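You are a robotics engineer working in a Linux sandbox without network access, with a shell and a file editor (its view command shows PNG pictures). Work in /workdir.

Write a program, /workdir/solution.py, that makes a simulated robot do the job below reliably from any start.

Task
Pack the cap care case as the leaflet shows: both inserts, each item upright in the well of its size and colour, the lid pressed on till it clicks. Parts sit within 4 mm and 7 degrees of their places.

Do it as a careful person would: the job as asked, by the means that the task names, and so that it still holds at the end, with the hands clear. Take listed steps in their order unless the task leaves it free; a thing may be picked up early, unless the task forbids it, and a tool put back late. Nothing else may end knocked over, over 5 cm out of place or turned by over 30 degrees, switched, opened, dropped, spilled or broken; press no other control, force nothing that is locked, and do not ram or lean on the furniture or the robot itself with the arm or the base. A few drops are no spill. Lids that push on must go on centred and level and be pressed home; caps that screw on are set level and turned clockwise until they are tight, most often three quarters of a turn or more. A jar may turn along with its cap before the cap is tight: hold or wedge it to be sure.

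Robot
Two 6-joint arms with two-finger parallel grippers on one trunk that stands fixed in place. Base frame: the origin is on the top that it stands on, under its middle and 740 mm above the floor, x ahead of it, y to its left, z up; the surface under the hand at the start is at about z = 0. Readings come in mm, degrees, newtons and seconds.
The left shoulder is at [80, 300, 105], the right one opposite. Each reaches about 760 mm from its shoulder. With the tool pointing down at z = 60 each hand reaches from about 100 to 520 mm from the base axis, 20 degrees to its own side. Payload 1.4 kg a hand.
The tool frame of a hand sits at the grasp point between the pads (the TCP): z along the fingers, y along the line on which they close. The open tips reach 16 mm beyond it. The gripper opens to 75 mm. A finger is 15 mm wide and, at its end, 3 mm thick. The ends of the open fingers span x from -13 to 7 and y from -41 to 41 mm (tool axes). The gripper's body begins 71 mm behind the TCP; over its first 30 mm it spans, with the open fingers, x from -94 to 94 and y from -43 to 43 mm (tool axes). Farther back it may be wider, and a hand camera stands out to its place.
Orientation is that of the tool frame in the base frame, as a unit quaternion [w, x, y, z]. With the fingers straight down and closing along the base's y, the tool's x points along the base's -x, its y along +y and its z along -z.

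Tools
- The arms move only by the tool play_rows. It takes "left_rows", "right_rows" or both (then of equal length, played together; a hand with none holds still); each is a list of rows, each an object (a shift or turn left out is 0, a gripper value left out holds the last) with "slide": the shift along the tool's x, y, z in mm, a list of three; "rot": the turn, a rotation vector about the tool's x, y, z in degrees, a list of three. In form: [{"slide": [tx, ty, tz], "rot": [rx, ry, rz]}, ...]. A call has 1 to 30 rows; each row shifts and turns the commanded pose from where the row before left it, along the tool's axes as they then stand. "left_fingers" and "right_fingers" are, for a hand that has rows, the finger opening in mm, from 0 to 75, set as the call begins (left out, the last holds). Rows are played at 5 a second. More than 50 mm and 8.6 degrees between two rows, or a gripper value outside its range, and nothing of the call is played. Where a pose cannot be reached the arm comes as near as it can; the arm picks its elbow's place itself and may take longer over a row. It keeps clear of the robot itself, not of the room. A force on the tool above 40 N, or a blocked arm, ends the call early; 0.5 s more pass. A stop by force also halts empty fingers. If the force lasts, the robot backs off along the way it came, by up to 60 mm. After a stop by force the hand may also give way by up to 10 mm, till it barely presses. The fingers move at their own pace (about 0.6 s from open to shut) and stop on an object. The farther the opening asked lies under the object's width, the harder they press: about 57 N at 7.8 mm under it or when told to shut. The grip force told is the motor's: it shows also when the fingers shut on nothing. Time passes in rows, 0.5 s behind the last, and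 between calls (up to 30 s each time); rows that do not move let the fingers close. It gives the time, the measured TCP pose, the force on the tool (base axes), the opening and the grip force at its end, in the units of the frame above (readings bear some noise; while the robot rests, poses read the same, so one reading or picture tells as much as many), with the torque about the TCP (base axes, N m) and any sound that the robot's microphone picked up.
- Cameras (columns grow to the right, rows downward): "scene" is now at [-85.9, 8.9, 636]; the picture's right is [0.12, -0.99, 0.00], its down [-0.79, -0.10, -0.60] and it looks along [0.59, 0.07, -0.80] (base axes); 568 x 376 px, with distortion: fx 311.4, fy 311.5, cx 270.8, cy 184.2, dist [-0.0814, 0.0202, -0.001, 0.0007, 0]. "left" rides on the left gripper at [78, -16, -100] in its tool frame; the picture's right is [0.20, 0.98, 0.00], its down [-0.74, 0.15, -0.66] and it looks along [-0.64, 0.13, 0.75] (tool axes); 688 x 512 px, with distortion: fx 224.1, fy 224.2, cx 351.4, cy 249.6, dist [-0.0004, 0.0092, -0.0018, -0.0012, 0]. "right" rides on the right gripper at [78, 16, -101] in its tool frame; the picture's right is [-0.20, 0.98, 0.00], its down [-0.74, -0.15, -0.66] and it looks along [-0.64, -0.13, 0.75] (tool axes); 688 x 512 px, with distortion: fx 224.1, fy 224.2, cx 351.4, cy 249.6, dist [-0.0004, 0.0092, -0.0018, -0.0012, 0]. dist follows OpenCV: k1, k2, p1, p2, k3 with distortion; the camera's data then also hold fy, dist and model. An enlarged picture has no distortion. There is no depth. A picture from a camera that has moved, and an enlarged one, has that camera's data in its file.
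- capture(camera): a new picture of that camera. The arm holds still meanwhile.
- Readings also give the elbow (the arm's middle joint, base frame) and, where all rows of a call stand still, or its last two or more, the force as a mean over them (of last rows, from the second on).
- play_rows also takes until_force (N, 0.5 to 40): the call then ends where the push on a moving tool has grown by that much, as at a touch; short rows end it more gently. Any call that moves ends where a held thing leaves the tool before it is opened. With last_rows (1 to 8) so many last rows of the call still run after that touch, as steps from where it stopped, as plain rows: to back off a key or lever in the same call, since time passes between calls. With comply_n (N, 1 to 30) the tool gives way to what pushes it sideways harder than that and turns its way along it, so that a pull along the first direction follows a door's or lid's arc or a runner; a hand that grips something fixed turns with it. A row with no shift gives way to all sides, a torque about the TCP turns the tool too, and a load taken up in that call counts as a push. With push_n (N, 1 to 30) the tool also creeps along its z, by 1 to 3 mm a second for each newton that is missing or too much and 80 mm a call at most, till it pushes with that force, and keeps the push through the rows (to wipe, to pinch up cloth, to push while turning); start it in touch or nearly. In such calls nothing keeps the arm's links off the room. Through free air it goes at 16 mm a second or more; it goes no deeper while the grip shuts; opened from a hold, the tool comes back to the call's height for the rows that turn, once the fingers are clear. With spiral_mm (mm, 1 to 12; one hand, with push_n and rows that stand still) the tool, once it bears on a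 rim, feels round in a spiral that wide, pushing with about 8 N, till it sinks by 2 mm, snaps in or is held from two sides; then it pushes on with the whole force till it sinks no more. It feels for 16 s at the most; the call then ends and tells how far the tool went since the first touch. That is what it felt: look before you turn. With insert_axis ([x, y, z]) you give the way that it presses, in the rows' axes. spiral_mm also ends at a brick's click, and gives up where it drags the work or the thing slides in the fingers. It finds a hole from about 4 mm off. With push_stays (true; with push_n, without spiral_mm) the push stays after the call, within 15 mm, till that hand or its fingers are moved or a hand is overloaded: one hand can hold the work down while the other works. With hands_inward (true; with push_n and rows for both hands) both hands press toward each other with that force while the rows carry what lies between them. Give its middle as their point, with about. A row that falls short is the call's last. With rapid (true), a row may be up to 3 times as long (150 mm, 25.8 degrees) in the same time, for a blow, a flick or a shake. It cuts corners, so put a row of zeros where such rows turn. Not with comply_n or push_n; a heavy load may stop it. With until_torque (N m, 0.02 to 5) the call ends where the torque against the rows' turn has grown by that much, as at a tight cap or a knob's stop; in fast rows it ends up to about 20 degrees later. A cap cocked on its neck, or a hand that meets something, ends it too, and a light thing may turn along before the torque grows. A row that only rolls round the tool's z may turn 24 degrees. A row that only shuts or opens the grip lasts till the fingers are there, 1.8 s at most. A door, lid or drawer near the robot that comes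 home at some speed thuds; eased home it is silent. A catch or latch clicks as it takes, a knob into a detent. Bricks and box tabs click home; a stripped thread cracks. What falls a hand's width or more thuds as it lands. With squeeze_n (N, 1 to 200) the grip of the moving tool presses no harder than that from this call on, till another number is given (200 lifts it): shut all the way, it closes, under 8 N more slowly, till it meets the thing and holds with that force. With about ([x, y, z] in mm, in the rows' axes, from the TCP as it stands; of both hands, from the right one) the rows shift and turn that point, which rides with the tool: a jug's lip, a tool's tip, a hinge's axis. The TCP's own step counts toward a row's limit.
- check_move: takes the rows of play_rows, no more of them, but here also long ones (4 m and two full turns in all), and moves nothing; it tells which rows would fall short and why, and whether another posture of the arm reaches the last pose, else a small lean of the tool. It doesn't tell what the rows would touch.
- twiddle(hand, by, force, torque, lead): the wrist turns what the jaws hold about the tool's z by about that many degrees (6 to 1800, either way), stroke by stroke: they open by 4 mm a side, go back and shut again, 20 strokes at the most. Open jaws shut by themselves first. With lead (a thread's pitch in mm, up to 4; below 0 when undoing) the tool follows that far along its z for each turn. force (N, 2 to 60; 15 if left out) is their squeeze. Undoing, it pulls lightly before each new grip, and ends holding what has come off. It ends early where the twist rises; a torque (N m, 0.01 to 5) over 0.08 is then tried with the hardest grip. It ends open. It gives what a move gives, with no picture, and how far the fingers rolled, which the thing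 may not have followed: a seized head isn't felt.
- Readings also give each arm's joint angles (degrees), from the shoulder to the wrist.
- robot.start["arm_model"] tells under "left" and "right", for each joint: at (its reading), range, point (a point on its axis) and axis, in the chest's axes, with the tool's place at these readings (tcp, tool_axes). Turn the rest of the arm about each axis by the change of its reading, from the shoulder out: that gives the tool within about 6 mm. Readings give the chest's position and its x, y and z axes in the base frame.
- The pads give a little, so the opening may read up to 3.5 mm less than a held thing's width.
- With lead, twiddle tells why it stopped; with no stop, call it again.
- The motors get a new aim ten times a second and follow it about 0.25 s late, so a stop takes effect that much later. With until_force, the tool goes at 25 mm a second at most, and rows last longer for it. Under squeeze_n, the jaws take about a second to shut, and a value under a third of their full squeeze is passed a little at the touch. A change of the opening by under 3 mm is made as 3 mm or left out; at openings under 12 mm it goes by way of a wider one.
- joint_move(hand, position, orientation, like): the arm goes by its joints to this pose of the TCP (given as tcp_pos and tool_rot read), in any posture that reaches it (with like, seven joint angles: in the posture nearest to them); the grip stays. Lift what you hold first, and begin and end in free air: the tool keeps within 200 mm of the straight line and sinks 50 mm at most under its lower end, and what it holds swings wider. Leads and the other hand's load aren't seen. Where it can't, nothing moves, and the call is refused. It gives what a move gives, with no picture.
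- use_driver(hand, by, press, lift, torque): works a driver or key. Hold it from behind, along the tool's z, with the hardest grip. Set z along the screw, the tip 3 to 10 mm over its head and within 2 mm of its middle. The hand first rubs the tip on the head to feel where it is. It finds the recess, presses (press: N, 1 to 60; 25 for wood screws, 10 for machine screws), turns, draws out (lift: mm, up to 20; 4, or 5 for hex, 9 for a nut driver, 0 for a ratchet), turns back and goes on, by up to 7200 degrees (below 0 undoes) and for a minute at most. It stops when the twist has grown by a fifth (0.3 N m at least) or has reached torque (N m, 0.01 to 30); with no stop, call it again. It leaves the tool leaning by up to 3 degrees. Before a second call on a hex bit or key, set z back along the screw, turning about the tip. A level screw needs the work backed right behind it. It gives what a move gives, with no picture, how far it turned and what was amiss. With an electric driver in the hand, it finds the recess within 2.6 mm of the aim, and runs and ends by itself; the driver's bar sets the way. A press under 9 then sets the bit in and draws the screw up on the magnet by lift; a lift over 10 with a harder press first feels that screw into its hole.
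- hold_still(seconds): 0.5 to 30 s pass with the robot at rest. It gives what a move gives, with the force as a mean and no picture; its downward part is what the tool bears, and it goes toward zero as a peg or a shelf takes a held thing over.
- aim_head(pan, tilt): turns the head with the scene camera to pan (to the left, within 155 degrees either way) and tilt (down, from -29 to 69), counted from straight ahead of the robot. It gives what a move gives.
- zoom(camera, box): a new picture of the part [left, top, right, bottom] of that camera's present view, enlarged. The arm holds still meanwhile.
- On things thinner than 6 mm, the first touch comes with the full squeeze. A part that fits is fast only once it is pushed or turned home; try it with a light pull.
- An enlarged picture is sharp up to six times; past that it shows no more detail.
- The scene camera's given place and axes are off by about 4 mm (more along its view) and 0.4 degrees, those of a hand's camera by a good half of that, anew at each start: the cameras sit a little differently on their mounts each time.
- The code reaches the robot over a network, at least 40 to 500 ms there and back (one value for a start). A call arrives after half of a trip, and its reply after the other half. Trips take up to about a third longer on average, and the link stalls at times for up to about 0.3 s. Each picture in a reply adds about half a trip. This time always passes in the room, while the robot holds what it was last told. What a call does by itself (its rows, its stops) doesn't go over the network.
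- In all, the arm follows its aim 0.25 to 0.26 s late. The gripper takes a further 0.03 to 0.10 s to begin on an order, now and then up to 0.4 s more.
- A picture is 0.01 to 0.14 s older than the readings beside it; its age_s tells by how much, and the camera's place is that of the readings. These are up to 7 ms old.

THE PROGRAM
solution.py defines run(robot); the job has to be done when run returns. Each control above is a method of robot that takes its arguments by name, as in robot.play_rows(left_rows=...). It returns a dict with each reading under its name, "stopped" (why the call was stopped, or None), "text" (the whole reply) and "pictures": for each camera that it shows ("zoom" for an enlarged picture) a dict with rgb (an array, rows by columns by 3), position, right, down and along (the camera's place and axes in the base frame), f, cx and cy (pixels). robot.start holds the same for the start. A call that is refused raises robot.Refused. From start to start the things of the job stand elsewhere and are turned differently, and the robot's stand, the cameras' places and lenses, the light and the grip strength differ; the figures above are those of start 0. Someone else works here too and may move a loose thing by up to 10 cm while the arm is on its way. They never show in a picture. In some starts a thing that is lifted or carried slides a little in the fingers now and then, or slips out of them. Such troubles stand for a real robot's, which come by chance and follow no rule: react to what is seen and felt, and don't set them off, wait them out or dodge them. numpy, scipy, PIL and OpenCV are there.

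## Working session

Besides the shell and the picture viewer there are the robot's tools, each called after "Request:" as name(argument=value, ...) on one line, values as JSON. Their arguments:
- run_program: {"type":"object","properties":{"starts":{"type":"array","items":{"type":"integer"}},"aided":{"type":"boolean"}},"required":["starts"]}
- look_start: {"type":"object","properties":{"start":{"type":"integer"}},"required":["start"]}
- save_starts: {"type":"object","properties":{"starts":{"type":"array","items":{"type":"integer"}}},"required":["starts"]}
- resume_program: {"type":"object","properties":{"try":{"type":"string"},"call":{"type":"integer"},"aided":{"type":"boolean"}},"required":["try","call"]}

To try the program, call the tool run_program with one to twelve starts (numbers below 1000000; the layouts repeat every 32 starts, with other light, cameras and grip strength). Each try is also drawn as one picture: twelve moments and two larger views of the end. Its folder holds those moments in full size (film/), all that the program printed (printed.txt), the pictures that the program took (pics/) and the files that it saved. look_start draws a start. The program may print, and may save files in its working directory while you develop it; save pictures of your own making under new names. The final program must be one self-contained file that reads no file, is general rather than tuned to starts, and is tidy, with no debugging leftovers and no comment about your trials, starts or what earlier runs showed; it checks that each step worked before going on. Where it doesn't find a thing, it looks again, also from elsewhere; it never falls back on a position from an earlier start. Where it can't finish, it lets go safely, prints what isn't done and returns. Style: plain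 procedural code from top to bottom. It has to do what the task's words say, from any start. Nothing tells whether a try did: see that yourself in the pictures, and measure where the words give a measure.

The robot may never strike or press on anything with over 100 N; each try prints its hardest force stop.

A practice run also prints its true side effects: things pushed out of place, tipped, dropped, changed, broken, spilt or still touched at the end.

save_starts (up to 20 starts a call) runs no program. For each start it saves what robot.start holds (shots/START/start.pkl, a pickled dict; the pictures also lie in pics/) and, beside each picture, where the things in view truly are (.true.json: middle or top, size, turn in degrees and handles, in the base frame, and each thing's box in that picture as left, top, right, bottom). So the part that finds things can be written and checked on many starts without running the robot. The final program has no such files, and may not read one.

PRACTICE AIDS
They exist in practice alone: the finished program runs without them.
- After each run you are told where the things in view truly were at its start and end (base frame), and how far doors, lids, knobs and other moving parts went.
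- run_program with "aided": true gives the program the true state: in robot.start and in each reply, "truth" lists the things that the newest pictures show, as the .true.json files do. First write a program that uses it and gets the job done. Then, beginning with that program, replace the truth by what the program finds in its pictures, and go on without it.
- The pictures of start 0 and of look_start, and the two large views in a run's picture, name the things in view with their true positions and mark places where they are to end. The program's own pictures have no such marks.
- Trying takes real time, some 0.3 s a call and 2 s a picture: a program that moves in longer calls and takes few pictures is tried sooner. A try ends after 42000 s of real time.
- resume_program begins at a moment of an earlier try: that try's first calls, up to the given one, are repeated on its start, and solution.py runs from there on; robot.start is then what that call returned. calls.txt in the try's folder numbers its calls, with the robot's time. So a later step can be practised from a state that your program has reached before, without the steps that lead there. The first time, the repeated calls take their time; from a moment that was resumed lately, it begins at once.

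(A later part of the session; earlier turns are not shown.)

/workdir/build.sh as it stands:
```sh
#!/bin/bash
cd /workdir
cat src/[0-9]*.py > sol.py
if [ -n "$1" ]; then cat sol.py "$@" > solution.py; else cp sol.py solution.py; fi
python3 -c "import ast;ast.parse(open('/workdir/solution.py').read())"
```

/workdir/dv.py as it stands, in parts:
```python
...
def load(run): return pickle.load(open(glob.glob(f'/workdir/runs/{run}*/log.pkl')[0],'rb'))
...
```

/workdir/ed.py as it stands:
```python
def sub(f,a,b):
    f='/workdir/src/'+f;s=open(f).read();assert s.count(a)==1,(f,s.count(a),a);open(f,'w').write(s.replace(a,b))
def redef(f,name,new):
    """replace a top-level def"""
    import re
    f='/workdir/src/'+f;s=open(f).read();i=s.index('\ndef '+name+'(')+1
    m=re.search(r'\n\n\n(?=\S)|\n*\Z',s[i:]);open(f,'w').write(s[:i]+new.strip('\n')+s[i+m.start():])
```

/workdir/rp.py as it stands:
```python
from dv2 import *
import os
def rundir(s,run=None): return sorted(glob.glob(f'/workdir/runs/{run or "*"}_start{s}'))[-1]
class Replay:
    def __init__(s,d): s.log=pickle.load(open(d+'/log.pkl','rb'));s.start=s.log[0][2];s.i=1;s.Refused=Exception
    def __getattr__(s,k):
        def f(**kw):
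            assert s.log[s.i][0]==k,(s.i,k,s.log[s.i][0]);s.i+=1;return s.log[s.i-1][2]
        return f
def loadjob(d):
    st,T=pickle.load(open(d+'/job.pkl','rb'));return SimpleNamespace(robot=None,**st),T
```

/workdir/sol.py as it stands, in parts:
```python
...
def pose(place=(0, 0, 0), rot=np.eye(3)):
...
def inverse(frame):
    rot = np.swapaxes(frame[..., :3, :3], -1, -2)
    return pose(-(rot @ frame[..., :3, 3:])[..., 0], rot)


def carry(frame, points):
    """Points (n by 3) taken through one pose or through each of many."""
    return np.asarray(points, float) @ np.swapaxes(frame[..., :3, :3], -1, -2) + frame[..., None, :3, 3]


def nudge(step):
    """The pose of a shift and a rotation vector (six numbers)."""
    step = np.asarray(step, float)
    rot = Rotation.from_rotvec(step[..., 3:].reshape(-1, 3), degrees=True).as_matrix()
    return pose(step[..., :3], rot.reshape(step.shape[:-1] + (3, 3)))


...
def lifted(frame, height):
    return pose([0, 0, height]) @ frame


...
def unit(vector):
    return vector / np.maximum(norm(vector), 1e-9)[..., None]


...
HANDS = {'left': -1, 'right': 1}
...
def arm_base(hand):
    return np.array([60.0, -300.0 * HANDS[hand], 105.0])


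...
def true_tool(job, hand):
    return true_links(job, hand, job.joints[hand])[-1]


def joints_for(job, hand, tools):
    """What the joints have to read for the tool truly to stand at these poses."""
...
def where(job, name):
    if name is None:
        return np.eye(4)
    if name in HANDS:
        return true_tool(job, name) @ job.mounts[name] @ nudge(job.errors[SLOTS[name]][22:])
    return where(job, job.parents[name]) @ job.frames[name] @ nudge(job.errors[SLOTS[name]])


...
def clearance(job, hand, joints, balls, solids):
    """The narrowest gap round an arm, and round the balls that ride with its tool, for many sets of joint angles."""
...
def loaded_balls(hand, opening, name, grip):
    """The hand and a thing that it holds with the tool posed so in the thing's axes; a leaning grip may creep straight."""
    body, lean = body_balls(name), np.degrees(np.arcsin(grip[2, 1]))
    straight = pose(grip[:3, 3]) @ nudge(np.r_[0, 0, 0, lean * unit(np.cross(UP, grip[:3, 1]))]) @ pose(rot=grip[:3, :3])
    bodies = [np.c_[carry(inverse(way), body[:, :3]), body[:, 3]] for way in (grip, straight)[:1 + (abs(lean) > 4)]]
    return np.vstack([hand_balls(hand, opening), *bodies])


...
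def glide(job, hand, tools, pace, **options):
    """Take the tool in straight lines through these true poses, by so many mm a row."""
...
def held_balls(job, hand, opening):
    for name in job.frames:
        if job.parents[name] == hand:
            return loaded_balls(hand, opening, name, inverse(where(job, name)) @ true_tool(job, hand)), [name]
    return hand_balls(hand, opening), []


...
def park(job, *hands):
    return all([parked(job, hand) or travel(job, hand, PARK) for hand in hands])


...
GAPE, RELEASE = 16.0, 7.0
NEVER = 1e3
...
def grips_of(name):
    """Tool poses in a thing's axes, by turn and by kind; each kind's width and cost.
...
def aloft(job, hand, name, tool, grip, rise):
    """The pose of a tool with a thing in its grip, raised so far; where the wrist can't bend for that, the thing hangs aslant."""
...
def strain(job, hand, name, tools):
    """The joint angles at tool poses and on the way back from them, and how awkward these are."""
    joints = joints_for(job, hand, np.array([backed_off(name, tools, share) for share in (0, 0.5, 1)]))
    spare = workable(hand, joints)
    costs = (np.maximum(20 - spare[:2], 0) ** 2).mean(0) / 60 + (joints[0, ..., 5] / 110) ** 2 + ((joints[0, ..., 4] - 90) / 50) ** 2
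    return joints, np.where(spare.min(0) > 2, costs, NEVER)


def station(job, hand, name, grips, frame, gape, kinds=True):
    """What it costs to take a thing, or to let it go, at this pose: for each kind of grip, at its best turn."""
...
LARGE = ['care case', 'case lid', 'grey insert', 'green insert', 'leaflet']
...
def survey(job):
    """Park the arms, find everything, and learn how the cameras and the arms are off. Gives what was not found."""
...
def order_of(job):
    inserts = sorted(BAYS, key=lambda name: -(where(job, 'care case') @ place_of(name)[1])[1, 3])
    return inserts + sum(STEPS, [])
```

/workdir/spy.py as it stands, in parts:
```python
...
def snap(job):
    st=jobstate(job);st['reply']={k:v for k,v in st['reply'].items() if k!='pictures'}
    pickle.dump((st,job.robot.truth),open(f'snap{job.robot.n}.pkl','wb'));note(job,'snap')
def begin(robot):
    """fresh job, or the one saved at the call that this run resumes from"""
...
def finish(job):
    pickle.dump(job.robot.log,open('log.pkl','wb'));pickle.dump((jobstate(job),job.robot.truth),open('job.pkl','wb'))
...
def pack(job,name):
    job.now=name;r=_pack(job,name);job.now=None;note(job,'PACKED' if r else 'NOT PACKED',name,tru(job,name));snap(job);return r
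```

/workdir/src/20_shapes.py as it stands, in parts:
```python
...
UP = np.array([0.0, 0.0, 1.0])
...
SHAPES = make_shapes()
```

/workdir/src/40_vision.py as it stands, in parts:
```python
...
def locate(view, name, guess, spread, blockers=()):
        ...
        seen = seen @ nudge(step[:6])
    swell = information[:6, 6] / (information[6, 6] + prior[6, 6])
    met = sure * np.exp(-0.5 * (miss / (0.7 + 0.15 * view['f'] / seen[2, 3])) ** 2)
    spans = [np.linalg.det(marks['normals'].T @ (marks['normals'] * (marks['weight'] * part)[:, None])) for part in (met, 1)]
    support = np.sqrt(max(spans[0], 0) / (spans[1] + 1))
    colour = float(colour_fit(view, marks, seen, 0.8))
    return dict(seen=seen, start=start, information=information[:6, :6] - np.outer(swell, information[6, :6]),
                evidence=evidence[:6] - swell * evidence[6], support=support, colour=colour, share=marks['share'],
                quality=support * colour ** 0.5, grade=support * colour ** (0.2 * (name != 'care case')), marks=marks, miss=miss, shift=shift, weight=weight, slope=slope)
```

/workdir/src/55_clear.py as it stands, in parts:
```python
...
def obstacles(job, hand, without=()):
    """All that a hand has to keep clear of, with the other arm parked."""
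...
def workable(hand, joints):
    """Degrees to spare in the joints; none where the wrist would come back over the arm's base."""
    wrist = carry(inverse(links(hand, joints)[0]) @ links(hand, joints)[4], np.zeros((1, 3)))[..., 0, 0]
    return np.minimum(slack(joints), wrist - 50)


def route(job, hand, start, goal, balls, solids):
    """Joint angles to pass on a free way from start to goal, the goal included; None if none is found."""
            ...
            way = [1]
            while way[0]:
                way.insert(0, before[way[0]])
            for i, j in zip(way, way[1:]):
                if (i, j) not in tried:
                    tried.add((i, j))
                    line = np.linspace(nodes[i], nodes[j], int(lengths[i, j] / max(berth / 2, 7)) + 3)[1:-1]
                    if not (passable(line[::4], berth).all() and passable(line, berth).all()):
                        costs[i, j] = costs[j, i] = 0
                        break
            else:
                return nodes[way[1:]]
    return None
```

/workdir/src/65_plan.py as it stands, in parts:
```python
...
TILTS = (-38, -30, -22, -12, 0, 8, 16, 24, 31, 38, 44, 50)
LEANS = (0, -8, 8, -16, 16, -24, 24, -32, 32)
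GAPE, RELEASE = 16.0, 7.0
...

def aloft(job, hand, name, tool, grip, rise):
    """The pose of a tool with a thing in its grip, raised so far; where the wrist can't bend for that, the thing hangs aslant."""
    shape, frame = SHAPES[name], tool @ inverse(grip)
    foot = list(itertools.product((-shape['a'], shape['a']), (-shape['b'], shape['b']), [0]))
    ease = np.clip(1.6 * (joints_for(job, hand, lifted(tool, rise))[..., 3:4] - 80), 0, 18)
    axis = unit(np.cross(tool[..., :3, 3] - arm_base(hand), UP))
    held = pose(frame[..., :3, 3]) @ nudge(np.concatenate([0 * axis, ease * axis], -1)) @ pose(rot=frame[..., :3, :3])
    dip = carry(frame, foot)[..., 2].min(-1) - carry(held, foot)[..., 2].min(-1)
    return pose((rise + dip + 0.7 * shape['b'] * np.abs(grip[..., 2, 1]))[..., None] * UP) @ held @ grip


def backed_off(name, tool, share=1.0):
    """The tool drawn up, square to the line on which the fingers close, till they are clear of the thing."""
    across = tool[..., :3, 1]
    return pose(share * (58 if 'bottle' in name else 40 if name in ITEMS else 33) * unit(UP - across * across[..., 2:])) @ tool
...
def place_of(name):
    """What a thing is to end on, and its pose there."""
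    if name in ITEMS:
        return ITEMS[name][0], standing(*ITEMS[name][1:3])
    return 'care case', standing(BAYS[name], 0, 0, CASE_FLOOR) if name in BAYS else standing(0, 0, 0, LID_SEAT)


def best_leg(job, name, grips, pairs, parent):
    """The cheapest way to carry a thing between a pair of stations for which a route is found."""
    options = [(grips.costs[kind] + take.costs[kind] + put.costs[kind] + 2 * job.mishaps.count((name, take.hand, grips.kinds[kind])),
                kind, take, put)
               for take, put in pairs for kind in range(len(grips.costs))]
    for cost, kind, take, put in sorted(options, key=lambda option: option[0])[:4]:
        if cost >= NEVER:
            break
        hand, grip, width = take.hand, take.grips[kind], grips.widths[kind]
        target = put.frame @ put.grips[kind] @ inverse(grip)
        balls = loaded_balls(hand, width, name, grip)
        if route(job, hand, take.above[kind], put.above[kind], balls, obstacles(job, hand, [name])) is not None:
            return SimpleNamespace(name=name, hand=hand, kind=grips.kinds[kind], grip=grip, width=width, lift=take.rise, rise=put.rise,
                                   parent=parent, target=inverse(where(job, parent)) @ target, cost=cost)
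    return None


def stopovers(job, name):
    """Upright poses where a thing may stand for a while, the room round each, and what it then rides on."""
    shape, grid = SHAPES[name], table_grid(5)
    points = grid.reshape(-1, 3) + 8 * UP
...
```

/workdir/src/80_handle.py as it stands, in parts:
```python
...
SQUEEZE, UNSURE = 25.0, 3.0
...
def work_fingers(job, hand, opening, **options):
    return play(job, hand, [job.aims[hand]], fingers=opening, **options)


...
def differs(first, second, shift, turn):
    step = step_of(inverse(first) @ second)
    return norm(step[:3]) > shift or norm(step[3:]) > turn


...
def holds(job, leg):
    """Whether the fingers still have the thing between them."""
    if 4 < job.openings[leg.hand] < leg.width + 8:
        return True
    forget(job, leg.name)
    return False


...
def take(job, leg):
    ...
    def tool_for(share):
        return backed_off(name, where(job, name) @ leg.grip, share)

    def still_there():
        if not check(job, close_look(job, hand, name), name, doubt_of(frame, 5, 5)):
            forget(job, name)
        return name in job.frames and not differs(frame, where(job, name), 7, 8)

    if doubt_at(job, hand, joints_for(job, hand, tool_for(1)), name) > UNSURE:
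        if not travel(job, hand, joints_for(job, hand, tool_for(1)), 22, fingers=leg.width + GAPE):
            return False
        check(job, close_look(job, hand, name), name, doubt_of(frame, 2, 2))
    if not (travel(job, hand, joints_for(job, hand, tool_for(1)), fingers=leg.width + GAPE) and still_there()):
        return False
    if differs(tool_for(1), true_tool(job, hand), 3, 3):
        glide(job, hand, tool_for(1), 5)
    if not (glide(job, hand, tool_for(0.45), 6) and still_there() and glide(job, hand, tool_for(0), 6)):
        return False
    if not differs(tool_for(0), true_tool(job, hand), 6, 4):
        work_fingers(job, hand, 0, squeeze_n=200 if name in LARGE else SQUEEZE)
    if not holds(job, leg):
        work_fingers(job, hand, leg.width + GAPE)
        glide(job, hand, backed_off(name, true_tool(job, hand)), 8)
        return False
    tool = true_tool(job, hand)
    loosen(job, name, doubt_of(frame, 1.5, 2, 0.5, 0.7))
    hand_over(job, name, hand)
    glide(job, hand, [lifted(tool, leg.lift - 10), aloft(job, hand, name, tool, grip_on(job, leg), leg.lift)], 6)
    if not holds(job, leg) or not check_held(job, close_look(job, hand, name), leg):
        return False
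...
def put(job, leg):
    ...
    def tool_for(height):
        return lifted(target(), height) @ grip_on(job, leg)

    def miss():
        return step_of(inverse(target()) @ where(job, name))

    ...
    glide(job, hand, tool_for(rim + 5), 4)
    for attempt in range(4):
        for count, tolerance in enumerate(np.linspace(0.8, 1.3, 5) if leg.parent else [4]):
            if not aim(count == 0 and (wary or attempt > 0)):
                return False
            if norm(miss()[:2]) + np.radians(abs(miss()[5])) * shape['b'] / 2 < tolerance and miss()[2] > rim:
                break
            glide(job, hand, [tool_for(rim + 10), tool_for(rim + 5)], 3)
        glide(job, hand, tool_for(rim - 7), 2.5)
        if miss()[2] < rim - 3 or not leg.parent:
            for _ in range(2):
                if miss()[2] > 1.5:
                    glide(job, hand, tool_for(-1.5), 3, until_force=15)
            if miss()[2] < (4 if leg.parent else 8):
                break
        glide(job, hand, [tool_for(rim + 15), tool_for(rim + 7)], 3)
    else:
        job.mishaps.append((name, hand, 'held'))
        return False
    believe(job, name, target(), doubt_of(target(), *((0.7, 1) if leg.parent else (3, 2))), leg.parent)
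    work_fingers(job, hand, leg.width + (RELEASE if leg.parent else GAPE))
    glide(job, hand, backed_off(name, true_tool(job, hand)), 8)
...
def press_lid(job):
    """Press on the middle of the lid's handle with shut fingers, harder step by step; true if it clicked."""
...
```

```bash
cd /workdir && cat > p.py <<'E'
from ed import *
sub('55_clear.py',"""                        costs[i, j] = costs[j, i] = 0
""","""                        costs[i, j] = costs[j, i] = 0
                        costs[:, [i, j]] += 20 * (costs[:, [i, j]] > 0)
""")
sub('40_vision.py',"grade=support * colour ** (0.2 * (name != 'care case'))","grade=support * colour ** (0.2 * ('case' not in name))")
sub('80_handle.py',"""        glide(job, hand, tool_for(rim - 7), 2.5)
""","""        for _ in range(2):
            if miss()[2] > rim - 3:
                glide(job, hand, tool_for(rim - 7), 2.5)
""")
E
python3 p.py; ./build.sh; cat > h12.py <<'E'
from rp import *
np.set_printoptions(precision=1,suppress=True,linewidth=170)
st,v,n,a,t=pickle.load(open('runs/034_start69/weak45_case.pkl','rb'));job=SimpleNamespace(**st)
goal=np.array([43.2,15.1,82.2,63.9,71.4,-54.]);hand='left'
balls,held=held_balls(job,'left',24);sol=obstacles(job,'left',held)
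e=np.array([job.joints['left'],goal])
t=time.time();print(route(job,'left',e[0],e[1],balls,sol),time.time()-t)
st,T=pickle.load(open('runs/034_start82/snap45.pkl','rb'));job=SimpleNamespace(**st)
f=where(job,n);import sol as S
S.LEANS=(-40,-36,-32,-28,-24,24,28,32,36,40);g=grips_of(n)
def d(k): G=g.poses[0,k];return (round(float(np.degrees(np.arctan2(-G[2,0],-G[2,2])))),round(float(np.degrees(np.arcsin(G[2,1])))))
tools=f@g.poses;j,c=strain(job,hand,n,tools);up=joints_for(job,hand,aloft(job,hand,n,tools,g.poses,22));w=workable(hand,up)
t=station(job,hand,n,g,f,GAPE)
for k in np.flatnonzero(c.min(0)<NEVER):
    i=c[:,k].argmin();print(d(k),workable(hand,j[:,i,k]),round(w[i,k],1),round(t.costs[k],1))
E
OMP_NUM_THREADS=1 python3 h12.py
```

```text
[[-15.4   7.1  61.6  67.1  95.3 -24.5]
 [ 20.2  -0.7  66.2  84.3  69.4 -42.4]
 [ 43.2  15.1  82.2  63.9  71.4 -54. ]] 0.7040033340454102
(-30, -40) [15.  19.9 23.8] -133.1 1000.0
(-22, -40) [27.1 30.5 33.2] -5.3 1000.0
(-12, -40) [36.4 38.9 41.1] 16.2 0.7
(0, -40) [37.6 37.8 37.9] 25.3 0.6
(8, -40) [35.5 35.6 35.8] 28.7 0.6
(16, -40) [33.5 33.5 33.6] 30.3 0.7
(24, -40) [31.3 31.3 31.3] 30.3 0.8
(31, -40) [29.1 29.1 29.1] 28.8 1.0
(38, -40) [26.7 26.6 26.5] 25.8 1.3
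(44, -40) [24.2 24.  23.8] 21.6 1.6
(50, -40) [21.  20.7 20.5] 14.7 1.9
(-22, -36) [14.6 18.4 21.2] -133.8 1000.0
(-12, -36) [26.3 28.7 30.6] -124.6 1000.0
(0, -36) [33.9 35.7 37.3] 11.5 0.5
(8, -36) [35.7 35.8 35.9] 16.2 0.6
(16, -36) [33.5 33.6 33.7] 18.4 0.7
(24, -36) [31.3 31.3 31.3] 18.4 0.8
(31, -36) [29.1 29.  29. ] 16.6 1.0
(38, -36) [26.5 26.5 26.4] 12.5 1.3
(44, -36) [23.9 23.8 23.6] 5.7 1.6
(50, -36) [20.7 20.5 20.3] -125.3 1000.0
(-12, -32) [11.9 14.5 16.3] -135.9 1000.0
(0, -32) [22.2 23.8 24.9] -128.6 1000.0
(8, -32) [25.8 27.1 28.1] -125.4 1000.0
(16, -32) [27.5 28.7 29.6] -123.8 1000.0
(24, -32) [27.4 28.7 29.6] -123.7 1000.0
(31, -32) [25.9 27.4 28.4] -125.0 1000.0
(38, -32) [22.7 24.4 25.7] -127.7 1000.0
(44, -32) [18.1 20.3 21.8] -131.2 1000.0
(50, -32) [10.2 13.4 15.6] -136.2 1000.0
(8, -28) [ 9.1 10.1 10.3] -137.7 1000.0
(16, -28) [11.9 12.7 12.8] -136.1 1000.0
(24, -28) [11.9 12.8 13. ] -136.0 1000.0
(31, -28) [ 9.7 10.8 11.2] -137.1 1000.0
(38, -28) [3.9 5.8 6.6] -139.5 1000.0
(-12, 28) [5.8 7.7 8.7] -138.3 1000.0
(0, 28) [11.  12.  12.5] -136.2 1000.0
(8, 28) [10.9 11.8 12. ] -136.6 1000.0
(16, 28) [7.9 8.8 9. ] -138.5 1000.0
(-30, 32) [ 6.4 10.9 14. ] -136.9 1000.0
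(-22, 32) [16.7 19.3 21.3] -131.4 1000.0
(-12, 32) [23.3 25.1 26.5] -126.7 1000.0
(0, 32) [26.4 26.4 26.4] -124.2 1000.0
(8, 32) [24.1 24.1 24.1] -124.3 1000.0
(16, 32) [21.6 21.6 21.5] -126.1 1000.0
(24, 32) [18.8 18.7 18.6] -129.6 1000.0
(31, 32) [15.8 15.7 15.5] -134.1 1000.0
(38, 32) [ 4.9  8.1 10.2] -139.6 1000.0
(-38, 36) [ 9.6 15.2 19.3] -134.7 1000.0
(-30, 36) [21.7 25.1 27.9] -126.8 1000.0
(-22, 36) [28.8 31.4 32.6] 3.9 0.9
(-12, 36) [29.6 29.6 29.7] 13.5 0.7
(0, 36) [26.3 26.4 26.4] 17.5 0.7
(8, 36) [24.1 24.1 24.1] 17.7 0.8
(16, 36) [21.7 21.6 21.5] 15.6 0.9
(24, 36) [18.9 18.8 18.6] 10.4 1.2
(31, 36) [16.  15.8 15.6] 0.1 1000.0
(38, 36) [12.4 12.2 11.9] -128.5 1000.0
(44, 36) [8.6 8.2 7.9] -135.7 1000.0
(-38, 40) [22.4 26.9 30.6] -125.5 1000.0
(-30, 40) [31.7 34.7 34.9] 11.1 1.1
(-22, 40) [32.1 32.2 32.4] 20.0 0.9
(-12, 40) [29.4 29.5 29.6] 26.2 0.7
(0, 40) [26.3 26.3 26.4] 26.3 0.7
(8, 40) [24.1 24.1 24.1] 24.2 0.8
(16, 40) [21.8 21.7 21.6] 21.8 0.9
(24, 40) [19.1 18.9 18.8] 19.1 1.2
(31, 40) [16.2 16.  15.8] 16.3 1.7
(38, 40) [12.7 12.4 12.1] 11.1 2.7
(44, 40) [8.8 8.4 8. ] -124.5 1000.0
(50, 40) [3.8 3.3 2.7] -134.1 1000.0
```

```bash
cd /workdir && cat > p.py <<'E'
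from ed import *
sub('65_plan.py',"LEANS = (0, -8, 8, -16, 16, -24, 24, -32, 32)","LEANS = (0, -8, 8, -16, 16, -23, 23, -30, 30)")
redef('65_plan.py','aloft','''def aloft(job, hand, name, tool, grip, rise):
    """The pose of a tool with a thing in its grip, raised so far.

    Where the wrist can't bend for that, the thing hangs aslant. A leaning grip is drawn farther up and in, so that it may swing.
    """
    shape, frame = SHAPES[name], tool @ inverse(grip)
    foot = list(itertools.product((-shape['a'], shape['a']), (-shape['b'], shape['b']), [0]))
    ease = np.clip(1.6 * (joints_for(job, hand, lifted(tool, rise))[..., 3:4] - 80), 0, 18)
    axis = unit(np.cross(tool[..., :3, 3] - arm_base(hand), UP))
    held = pose(frame[..., :3, 3]) @ nudge(np.concatenate([0 * axis, ease * axis], -1)) @ pose(rot=frame[..., :3, :3])
    dip = carry(frame, foot)[..., 2].min(-1) - carry(held, foot)[..., 2].min(-1)
    swing = 0.7 * shape['b'] * np.abs(grip[..., 2, 1:2]) * (UP + np.cross(axis, UP))
    return pose((rise + dip)[..., None] * UP + swing) @ held @ grip
''')
redef('65_plan.py','best_leg','''def best_leg(job, name, grips, pairs, parent):
    """The cheapest way to carry a thing between a pair of stations for which a route is found."""
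    options = [(grips.costs[kind] + take.costs[kind] + put.costs[kind] + blame(job, name, take.hand, grips.kinds[kind]), kind, take, put)
               for take, put in pairs for kind in range(len(grips.costs))]
    routes = 0
    for cost, kind, take, put in sorted(options, key=lambda option: option[0])[:20]:
        if cost >= NEVER or routes == 3:
            break
        hand, grip, width = take.hand, take.grips[kind], grips.widths[kind]
        balls, solids = loaded_balls(hand, width, name, grip), obstacles(job, hand, [name])
        ends = np.array([take.above[kind], put.above[kind]])
        if clearance(job, hand, ends[int(job.parents[name] == hand):], balls, solids).min() < 2:
            continue
        routes += 1
        if route(job, hand, *ends, balls, solids) is not None:
            target = inverse(where(job, parent)) @ put.frame @ put.grips[kind] @ inverse(grip)
            return SimpleNamespace(name=name, hand=hand, kind=grips.kinds[kind], grip=grip, width=width, lift=take.rise, rise=put.rise,
                                   parent=parent, target=target, cost=cost)
    return None
''')
sub('65_plan.py','def best_leg(','''def blame(job, name, hand, kind):
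    """What a kind of grip costs on top for having gone wrong before."""
    return 2 * job.mishaps.count((name, hand, kind))


def best_leg(''')
sub('80_handle.py',"""    if not (glide(job, hand, tool_for(0.45), 6) and still_there() and glide(job, hand, tool_for(0), 6)):
        return False
    if not differs(tool_for(0), true_tool(job, hand), 6, 4):
        work_fingers(job, hand, 0, squeeze_n=200 if name in LARGE else SQUEEZE)
    if not holds(job, leg):
""","""    if not (glide(job, hand, tool_for(0.45), 6) and still_there()):
        return False
    tool = lifted(tool_for(0), -6 * abs(leg.grip[2, 1]))
    for _ in range(2):
        if differs(tool, true_tool(job, hand), 3.5, 3):
            glide(job, hand, tool, 6)
    if differs(tool, true_tool(job, hand), 7, 5) or not (work_fingers(job, hand, 0, squeeze_n=200 if name in LARGE else SQUEEZE) and holds(job, leg)):
""")
E
python3 p.py; cat > e19.py <<'E'
def run(robot):
    job,res=begin(robot)
    try:
        if not res: print('missing',survey(job));snap(job)
        bad=[n for n in order_of(job)+['case lid'] if n not in job.packed and not (place_of(n)[0] in job.packed+['care case'] and not any(p in HANDS for p in job.parents.values()) and pack(job,n))]
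        print('not packed',bad,job.robot.n,'click','case lid' in job.packed and press_lid(job))
        park(job,*HANDS)
    finally: finish(job)
E
./build.sh spy.py e19.py; OMP_NUM_THREADS=1 timeout 550 python3 h8.py 53 50 32 44 38
```

```text
53 21 13s green:Rr t50 L16 c5.6 | case :Rr t50 c1.8
50 18 13s grey :Rr t31 c0.6 | case :Rl t8 L30 c7.9
32 0 13s grey :Br t24 c0.8 | case :Rl t8 L23 c4.9
44 12 17s green:Rr t44 L16 c3.6 | grey :Rr t16 L16 c2.9 | case :Rl t8 L16 c2.8
38 6 13s grey :r t38 L8 c4.3 | case :Rl t50 L16 c4.9
```

Request:
run_program(starts=[82,71,65,67], aided=true)

```text
start 82: the program ran to its end; ended at 875 s after 569 calls; force stops 0; side effects: none; picture: runs/035_start82/film.png
truly, at the start (base frame, mm): care case middle [320.0, 135.0, 16.0], turned -94.0 degrees; grey insert middle [602.0, -175.0, 21.0], turned 87.0 degrees; wash bottle middle [261.0, 398.0, 39.0], turned 36.0 degrees; rinse bottle middle [386.0, 344.0, 39.0], turned -85.0 degrees; proofer bottle middle [257.0, 499.0, 39.0], turned 124.0 degrees; wax jar middle [483.0, 107.0, 22.0], turned 69.0 degrees; paste jar middle [79.0, 465.0, 22.0], turned 114.0 degrees; balm jar middle [177.0, 532.0, 22.0], turned 128.0 degrees; green insert middle [510.0, -350.0, 21.0], turned -90.0 degrees; red fabric pen middle [296.0, -115.0, 44.0], turned -78.0 degrees; black fabric pen middle [305.0, -159.0, 44.0], turned -78.0 degrees; purple fabric pen middle [314.0, -203.0, 44.0], turned -78.0 degrees; teal fabric pen middle [324.0, -247.0, 44.0], turned -78.0 degrees; suede eraser middle [406.0, -78.0, 22.0], turned 85.0 degrees; sweatband tape middle [133.0, -96.0, 21.0], turned -59.0 degrees; felt brush middle [424.0, -203.0, 22.0], turned -27.0 degrees
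truly, at the end (base frame, mm): care case middle [320.0, 135.0, 16.0], turned -94.0 degrees; grey insert middle [324.0, 210.0, 27.0], turned -94.0 degrees; wash bottle middle [266.0, 256.0, 45.0], turned 3.0 degrees; rinse bottle middle [327.0, 252.0, 45.0], turned -103.0 degrees; proofer bottle middle [387.0, 248.0, 45.0], turned 76.0 degrees; wax jar middle [259.0, 172.0, 28.0], turned 50.0 degrees; paste jar middle [321.0, 168.0, 28.0], turned -25.0 degrees; balm jar middle [383.0, 165.0, 28.0], turned 50.0 degrees; green insert middle [314.0, 61.0, 27.0], turned -94.0 degrees; red fabric pen middle [250.0, 118.0, 46.0], turned -51.0 degrees; black fabric pen middle [294.0, 113.0, 46.0], turned -52.0 degrees; purple fabric pen middle [340.0, 112.0, 46.0], turned -38.0 degrees; teal fabric pen middle [387.0, 109.0, 46.0], turned -37.0 degrees; suede eraser middle [253.0, 66.0, 28.0], turned 87.0 degrees; sweatband tape middle [376.0, 57.0, 27.0], turned 14.0 degrees; felt brush middle [251.0, 14.0, 28.0], turned -94.0 degrees
missing []
not packed [] 552 click True

start 71: the program ran to its end; ended at 825 s after 408 calls; force stops 0; side effects: none; picture: runs/035_start71/film.png
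truly, at the start (base frame, mm): care case middle [235.0, 140.0, 16.0], turned -90.0 degrees; grey insert middle [410.0, -175.0, 21.0], turned -90.0 degrees; wash bottle middle [372.0, 223.0, 39.0], turned -163.0 degrees; rinse bottle middle [338.0, 352.0, 39.0], turned 157.0 degrees; proofer bottle middle [122.0, 505.0, 39.0], turned 160.0 degrees; wax jar middle [231.0, 365.0, 22.0], turned -122.0 degrees; paste jar middle [385.0, 286.0, 22.0], turned 120.0 degrees; balm jar middle [236.0, 517.0, 22.0], turned -163.0 degrees; green insert middle [428.0, -350.0, 21.0], turned -93.0 degrees; red fabric pen middle [267.0, -117.0, 44.0], turned -94.0 degrees; black fabric pen middle [264.0, -162.0, 44.0], turned -94.0 degrees; purple fabric pen middle [261.0, -207.0, 44.0], turned -94.0 degrees; teal fabric pen middle [259.0, -252.0, 44.0], turned -94.0 degrees; suede eraser middle [390.0, -18.0, 22.0], turned -47.0 degrees; sweatband tape middle [-9.0, -231.0, 21.0], turned 159.0 degrees; felt brush middle [133.0, -77.0, 22.0], turned 78.0 degrees
truly, at the end (base frame, mm): care case middle [235.0, 140.0, 16.0], turned -90.0 degrees; grey insert middle [235.0, 215.0, 27.0], turned -90.0 degrees; wash bottle middle [174.0, 257.0, 45.0], turned -149.0 degrees; rinse bottle middle [234.0, 257.0, 45.0], turned 127.0 degrees; proofer bottle middle [296.0, 257.0, 45.0], turned 69.0 degrees; wax jar middle [174.0, 173.0, 28.0], turned 178.0 degrees; paste jar middle [235.0, 173.0, 28.0], turned 73.0 degrees; balm jar middle [297.0, 173.0, 28.0], turned 138.0 degrees; green insert middle [236.0, 65.0, 27.0], turned -90.0 degrees; red fabric pen middle [267.0, -117.0, 44.0], turned -94.0 degrees; black fabric pen middle [264.0, -162.0, 44.0], turned -94.0 degrees; purple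 fabric pen middle [261.0, -207.0, 44.0], turned -94.0 degrees; teal fabric pen middle [259.0, -252.0, 44.0], turned -94.0 degrees; suede eraser middle [390.0, -18.0, 22.0], turned -47.0 degrees; sweatband tape middle [-9.0, -231.0, 21.0], turned 159.0 degrees; felt brush middle [176.0, 13.0, 28.0], turned 89.0 degrees
missing []
not packed ['sweatband tape', 'suede eraser', 'lint refill', 'teal fabric pen', 'purple fabric pen', 'black fabric pen', 'red fabric pen', 'case lid'] 407 click False

start 65: the program ran to its end; ended at 695 s after 485 calls; force stops 0; side effects: none; picture: runs/035_start65/film.png
truly, at the start (base frame, mm): care case middle [319.0, 119.0, 16.0], turned -90.0 degrees; grey insert middle [529.0, -173.0, 21.0], turned -90.0 degrees; wash bottle middle [217.0, 490.0, 39.0], turned -101.0 degrees; rinse bottle middle [316.0, 327.0, 39.0], turned -141.0 degrees; proofer bottle middle [484.0, 314.0, 39.0], turned -110.0 degrees; wax jar middle [318.0, 607.0, 22.0], turned -77.0 degrees; paste jar middle [128.0, 183.0, 22.0], turned -8.0 degrees; balm jar middle [396.0, 333.0, 22.0], turned -172.0 degrees; green insert middle [538.0, -347.0, 21.0], turned -85.0 degrees; red fabric pen middle [361.0, -91.0, 44.0], turned -91.0 degrees; black fabric pen middle [360.0, -136.0, 44.0], turned -91.0 degrees; purple fabric pen middle [359.0, -181.0, 44.0], turned -91.0 degrees; teal fabric pen middle [358.0, -226.0, 44.0], turned -91.0 degrees; suede eraser middle [136.0, -71.0, 22.0], turned 39.0 degrees; sweatband tape middle [269.0, -167.0, 21.0], turned -50.0 degrees; felt brush middle [252.0, -82.0, 22.0], turned -173.0 degrees
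truly, at the end (base frame, mm): care case middle [319.0, 118.0, 16.0], turned -90.0 degrees; grey insert middle [318.0, 193.0, 27.0], turned -90.0 degrees; wash bottle middle [257.0, 236.0, 45.0], turned -161.0 degrees; rinse bottle middle [318.0, 236.0, 45.0], turned -170.0 degrees; proofer bottle middle [379.0, 235.0, 45.0], turned -125.0 degrees; wax jar middle [258.0, 150.0, 28.0], turned -151.0 degrees; paste jar middle [318.0, 152.0, 28.0], turned -22.0 degrees; balm jar middle [381.0, 151.0, 28.0], turned 157.0 degrees; green insert middle [319.0, 43.0, 27.0], turned -90.0 degrees; red fabric pen middle [250.0, 94.0, 46.0], turned -61.0 degrees; black fabric pen middle [295.0, 93.0, 46.0], turned -62.0 degrees; purple fabric pen middle [341.0, 93.0, 46.0], turned -46.0 degrees; teal fabric pen middle [388.0, 94.0, 46.0], turned -61.0 degrees; suede eraser middle [257.0, 43.0, 28.0], turned 89.0 degrees; sweatband tape middle [379.0, 43.0, 27.0], turned -64.0 degrees; felt brush middle [259.0, -9.0, 28.0], turned -91.0 degrees
missing []
not packed [] 468 click True

start 67: the program ran to its end; ended at 883 s after 504 calls; force stops 0; side effects: none; picture: runs/035_start67/film.png
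truly, at the start (base frame, mm): care case middle [327.0, -169.0, 16.0], turned -90.0 degrees; grey insert middle [511.0, -473.0, 21.0], turned -92.0 degrees; wash bottle middle [143.0, -192.0, 39.0], turned 107.0 degrees; rinse bottle middle [225.0, 89.0, 39.0], turned -121.0 degrees; proofer bottle middle [119.0, 107.0, 39.0], turned -69.0 degrees; wax jar middle [272.0, 165.0, 22.0], turned -147.0 degrees; paste jar middle [239.0, 296.0, 22.0], turned -14.0 degrees; balm jar middle [347.0, 245.0, 22.0], turned -98.0 degrees; green insert middle [510.0, -650.0, 21.0], turned -90.0 degrees; red fabric pen middle [370.0, -378.0, 44.0], turned -87.0 degrees; black fabric pen middle [373.0, -423.0, 44.0], turned -87.0 degrees; purple fabric pen middle [375.0, -468.0, 44.0], turned -87.0 degrees; teal fabric pen middle [378.0, -513.0, 44.0], turned -87.0 degrees; suede eraser middle [242.0, -609.0, 22.0], turned -170.0 degrees; sweatband tape middle [304.0, -407.0, 21.0], turned -123.0 degrees; felt brush middle [164.0, -520.0, 22.0], turned -108.0 degrees
truly, at the end (base frame, mm): care case middle [327.0, -169.0, 16.0], turned -90.0 degrees; grey insert middle [327.0, -95.0, 27.0], turned -90.0 degrees; wash bottle middle [265.0, -53.0, 45.0], turned 137.0 degrees; rinse bottle middle [327.0, -53.0, 45.0], turned -151.0 degrees; proofer bottle middle [388.0, -52.0, 45.0], turned -115.0 degrees; wax jar middle [265.0, -137.0, 28.0], turned -163.0 degrees; paste jar middle [327.0, -137.0, 28.0], turned -90.0 degrees; balm jar middle [389.0, -136.0, 28.0], turned -112.0 degrees; green insert middle [327.0, -244.0, 27.0], turned -90.0 degrees; red fabric pen middle [258.0, -193.0, 46.0], turned -42.0 degrees; black fabric pen middle [303.0, -193.0, 46.0], turned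 -42.0 degrees; purple fabric pen middle [349.0, -193.0, 46.0], turned -42.0 degrees; teal fabric pen middle [395.0, -192.0, 46.0], turned -42.0 degrees; suede eraser middle [266.0, -243.0, 28.0], turned -90.0 degrees; sweatband tape middle [389.0, -243.0, 27.0], turned -63.0 degrees; felt brush middle [267.0, -296.0, 28.0], turned -90.0 degrees
missing []
not packed [] 487 click True
```

```bash
cd /workdir; cat > ns.sh <<'E'
#!/bin/bash
# ns.sh run [starts]: only what went wrong, and relays
r=$1;shift
for d in $( [ $# = 0 ] && ls -d runs/${r}_start* || for s in "$@"; do echo runs/${r}_start$s; done); do echo "== $d"; grep -E 'FAILED|MOVED|STOP|TEXT|NO PLAN|NOT PACKED|FORGET|NOTE|PLAN.* cost [0-9.]+ None|PLAN.* cost ([4-9]|[0-9][0-9])\.|PLAN.*held' $d/notes.txt | grep -v 'heard: snap' | sed -E 's/\.0([],) ])/\1/g; s/ +/ /g; s/None//g; s/\[0\. 0\. 0\. 0\. 0\. 0\.\] cam 0\.0//' | cut -c1-${W:-140} | head -${H:-30}; done
E
./ns.sh 035
```

```text
== runs/035_start65
[43] TAKE FAILED 11.5 ([518, -177, 38], -91, 6) [ 0.3 2.4 -0.9 5.1 -0.5 -3.7]
[43] PLAN grey insert right held tilt 32 lean 2 w 12 cost 0.6 care case [74.5 -0. 6. ] 2s ([518, -177, 38], -91, 6) [ 515. -174.4 17.3]
[251] TAKE FAILED 21.4 ([183, -219, 22], -153, 0) [-4.3 0.1 -5.6 1.7 4. 0.2]
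[251] PLAN stain soap left held tilt 20 lean -1 w 22 cost 0.3 green insert [51.5 0. 0. ] 0s ([183, -219, 22], -153, 0) [ 183.2 -220.4 18. ]
[319] TAKE FAILED 16.4 ([136, -68, 39], 39, 1) [ 3.3 -0.2 -4.2 0.9 4. 0.2]
[319] PLAN suede eraser left held tilt 4 lean -1 w 17 cost 0.2 green insert [ 0.3 -61.1 0. ] 0s ([136, -68, 39], 39, 1) [139.3 -72. 13.2]
[443] PLAN case lid left 10 tilt 44 lean 0 w 24 cost 4.8 care case [ 0. -0. 19.] 3s  [527.9 618.8 -0.2]
== runs/035_start67
[69] STOP stopped in row 5 (right hand): the held thing left the tool; the commanded pose is now the measured one
[69] TRAVEL FAILED right [ 15.5 -26. 137.1 29.3 99. 14.7] [-43.7 32. 57.8 57.9 72.9 -35.1]
[69] FORGET green insert ([480, -642, 21], -93, 0)
[69] PUT FAILED ([480, -642, 21], -93, 0) 
[308] PUT FAILED ([270, -245, 50], -89, 2) [ 256.8 -243.3 34.1]
[308] PLAN suede eraser right held tilt 13 lean -2 w 17 cost 0.9  [ 250. -640. -0.] 1s ([270, -245, 50], -89, 2) [ 256.8 -243.3 34.1]
[312] CHECK FAILED scene suede eraser - - - 
[312] PUT FAILED ([256, -647, 38], -147, 7) [ 249.3 -644.4 20.3]
[312] PLAN suede eraser right held tilt 9 lean 4 w 17 cost 0  [ 70. -600. -0.] 1s ([256, -647, 38], -147, 7) [ 249.3 -644.4 20.3]
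[316] CHECK FAILED scene suede eraser - - - 
[316] PUT FAILED ([72, -608, 41], -179, 4) [ 70.2 -612.1 13.8]
[316] PLAN suede eraser right held tilt 7 lean 1 w 17 cost 0 green insert [ 0.3 -61.1 -0. ] 0s ([72, -608, 41], -179, 4) [ 70.2 -612.1 13.8]
[324] PUT FAILED ([263, -244, 55], -89, 1) [ 257.1 -243.4 34.3]
[324] PLAN suede eraser right held tilt 10 lean -1 w 17 cost 0.1 green insert [ 0.3 -61.1 -0. ] 0s ([263, -244, 55], -89, 1) [ 257.1 -243.4 
[332] PUT FAILED ([265, -243, 55], -90, 3) [ 265.2 -243.6 30.6]
[332] PLAN suede eraser right held tilt 9 lean 0 w 17 cost 0 green insert [ 0.3 -61.1 -0. ] 0s ([265, -243, 55], -90, 3) [ 265.2 -243.6 30.6
[461] STOP stopped in row 7 (left hand): the held thing left the tool; the commanded pose is now the measured one
[461] FORGET case lid 
[461] TAKE FAILED 0  
[464] PLAN case lid left 9 tilt 38 lean 0 w 24 cost 4.6 care case [ 0. 0. 19.] 5s  [534.3 255.6 0. ]
== runs/035_start71
[250] PUT FAILED ([175, 12, 67], 90, 2) [173.8 11.7 46.1]
[250] PLAN felt brush left held tilt -1 lean -0 w 22 cost 0.3 green insert [ 51.5 -61.1 -0. ] 0s ([175, 12, 67], 90, 2) [173.8 11.7 46.1]
[264] TEXT right hand out of reach, approached as far as the arm can: row 7 (row 7: the arm would meet the robot's body; short by 5 mm and 2
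[266] TEXT right hand out of reach, approached as far as the arm can: row 1 (row 1: the arm would meet the robot's body; short by 4 mm and 1
[267] TEXT right hand out of reach, approached as far as the arm can: row 1 (row 1: the arm would meet the robot's body; short by 3 mm and 0
[269] TEXT right hand out of reach, approached as far as the arm can: row 1 (row 1: the arm would meet the robot's body; short by 6 mm and 0
[270] TEXT right hand out of reach, approached as far as the arm can: row 3 (row 3: the arm would meet the robot's body; short by 6 mm and 0
[272] TEXT right hand out of reach, approached as far as the arm can: row 1 (row 1: the arm would meet the robot's body; short by 6 mm and 0
[272] TAKE FAILED 56.4 ([-9, -231, 21], 159, 0) [ 1.8 1.6 -31.5 -0.3 -0.9 1.3]
[278] TEXT left hand out of reach, approached as far as the arm can: row 2 (row 2: the arm would meet the other arm; short by 3 mm and 0 deg
[279] TEXT left hand out of reach, approached as far as the arm can: row 1 (row 1: the arm would meet the other arm; short by 5 mm and 0 deg
[281] TEXT left hand out of reach, approached as far as the arm can: row 1 (row 1: the arm would meet the other arm; short by 5 mm and 0 deg
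[282] TEXT left hand out of reach, approached as far as the arm can: row 1 (row 1: the arm would meet the other arm; short by 4 mm and 0 deg
[284] TEXT left hand out of reach, approached as far as the arm can: row 1 (row 1: the arm would meet the other arm; short by 7 mm and 0 deg
[284] TAKE FAILED 56.3 ([-9, -231, 21], 159, 0) [-22.1 -1.6 -31.4 0.3 -0.1 -0.1]
[290] TEXT right hand out of reach, approached as far as the arm can: row 3 (row 3: the arm would meet the robot's body; short by 3 mm and 0
[292] TEXT right hand out of reach, approached as far as the arm can: row 1 (row 1: the arm would meet the robot's body; short by 6 mm and 0
[293] TEXT right hand out of reach, approached as far as the arm can: row 1 (row 1: the arm would meet the robot's body; short by 6 mm and 0
[295] TEXT right hand out of reach, approached as far as the arm can: row 3 (row 3: the arm would meet the robot's body; short by 4 mm and 0
[295] TAKE FAILED 56.4 ([-9, -231, 21], 159, 0) [ 16.8 -0.3 -38.3 -0.2 0.3 -0. ]
[298] TEXT left hand out of reach, approached as far as the arm can: row 27 (row 27: the arm would meet the other arm; short by 7 mm and 1 d
[298] TRAVEL FAILED left [101.2 37. 66. 39.2 107.3 21.1] [ 99.1 27.1 68.5 43.5 107.6 22.2]
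[298] TAKE FAILED 56.3 ([-9, -231, 21], 159, 0) [-49.9 28.2 -93.2 -0.5 -3. -3.4]
[301] TEXT right hand out of reach, approached as far as the arm can: row 7 (row 7: the arm would meet the robot's body; short by 5 mm and 2
[303] TEXT right hand out of reach, approached as far as the arm can: row 1 (row 1: the arm would meet the robot's body; short by 4 mm and 1
[304] TEXT right hand out of reach, approached as far as the arm can: row 1 (row 1: the arm would meet the robot's body; short by 5 mm and 0
[304] TAKE FAILED 56.4 ([-9, -231, 21], 159, 0) [ -0.7 -1.5 -44.4 -0.8 -1.1 2.2]
[311] TEXT left hand out of reach, approached as far as the arm can: row 4 (row 4: the arm would meet the other arm; short by 5 mm and 0 deg
[313] TEXT left hand out of reach, approached as far as the arm can: row 1 (row 1: the arm would meet the other arm; short by 3 mm and 0 deg
[314] TEXT left hand out of reach, approached as far as the arm can: row 2 (row 2: the arm would meet the robot's body; short by 4 mm and 0 
== runs/035_start82
[45] PLAN grey insert right 116 tilt 31 lean 0 w 12 cost 0.6  [130. 40. 0.] 1s ([602, -175, 21], 87, 0) [ 602.6 -176.1 0. ]
[56] TAKE FAILED 28.2 ([602, -175, 21], 87, 0) [-21.9 1.6 -33.9 -0.1 -0.9 0.1]
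[56] PLAN grey insert right 139 tilt 24 lean 8 w 12 cost 0.9  [130. 40. -0.] 1s ([602, -175, 21], 87, 0) [ 602.6 -176.1 0. ]
[64] TAKE FAILED 11.5 ([592, -179, 44], 87, 6) [-0. 2.3 0.1 5.9 -1.2 -2.6]
[64] PLAN grey insert right held tilt 25 lean 2 w 12 cost 0  [130. 40. -0.] 3s ([592, -179, 44], 87, 6) [ 591.2 -176.5 23.7]
[325] CHECK FAILED left sweatband tape 0.13/1 0.11/1 
[325] FORGET sweatband tape ([82, -65, 21], -58, 0)
[325] TAKE FAILED 55.7 ([82, -65, 21], -58, 0) 
[386] CHECK FAILED scene suede eraser - - - 
[410] TAKE FAILED 33.3 ([134, -248, 30], 106, 0) [ 6. -0.3 1.8 0.2 0.6 0. ]
[410] PLAN lint refill left held tilt 43 lean -0 w 34 cost 2.7 green insert [51.5 61.1 -0. ] 0s ([134, -248, 30], 106, 0) [ 132.2 -247.1 19.
[510] PLAN case lid left 89 tilt 8 lean -30 w 24 cost 7.9  [370. 580. -0.] 2s  [552.1 635.5 -0.1]
[520] TAKE FAILED 25  [ -2.6 -6.3 -0.7 -13.9 0.2 2.5]
[520] PLAN case lid left held tilt 8 lean -16 w 26 cost 0.1  [130. 620. -0.] 1s  [533.3 619.1 31.7]
```

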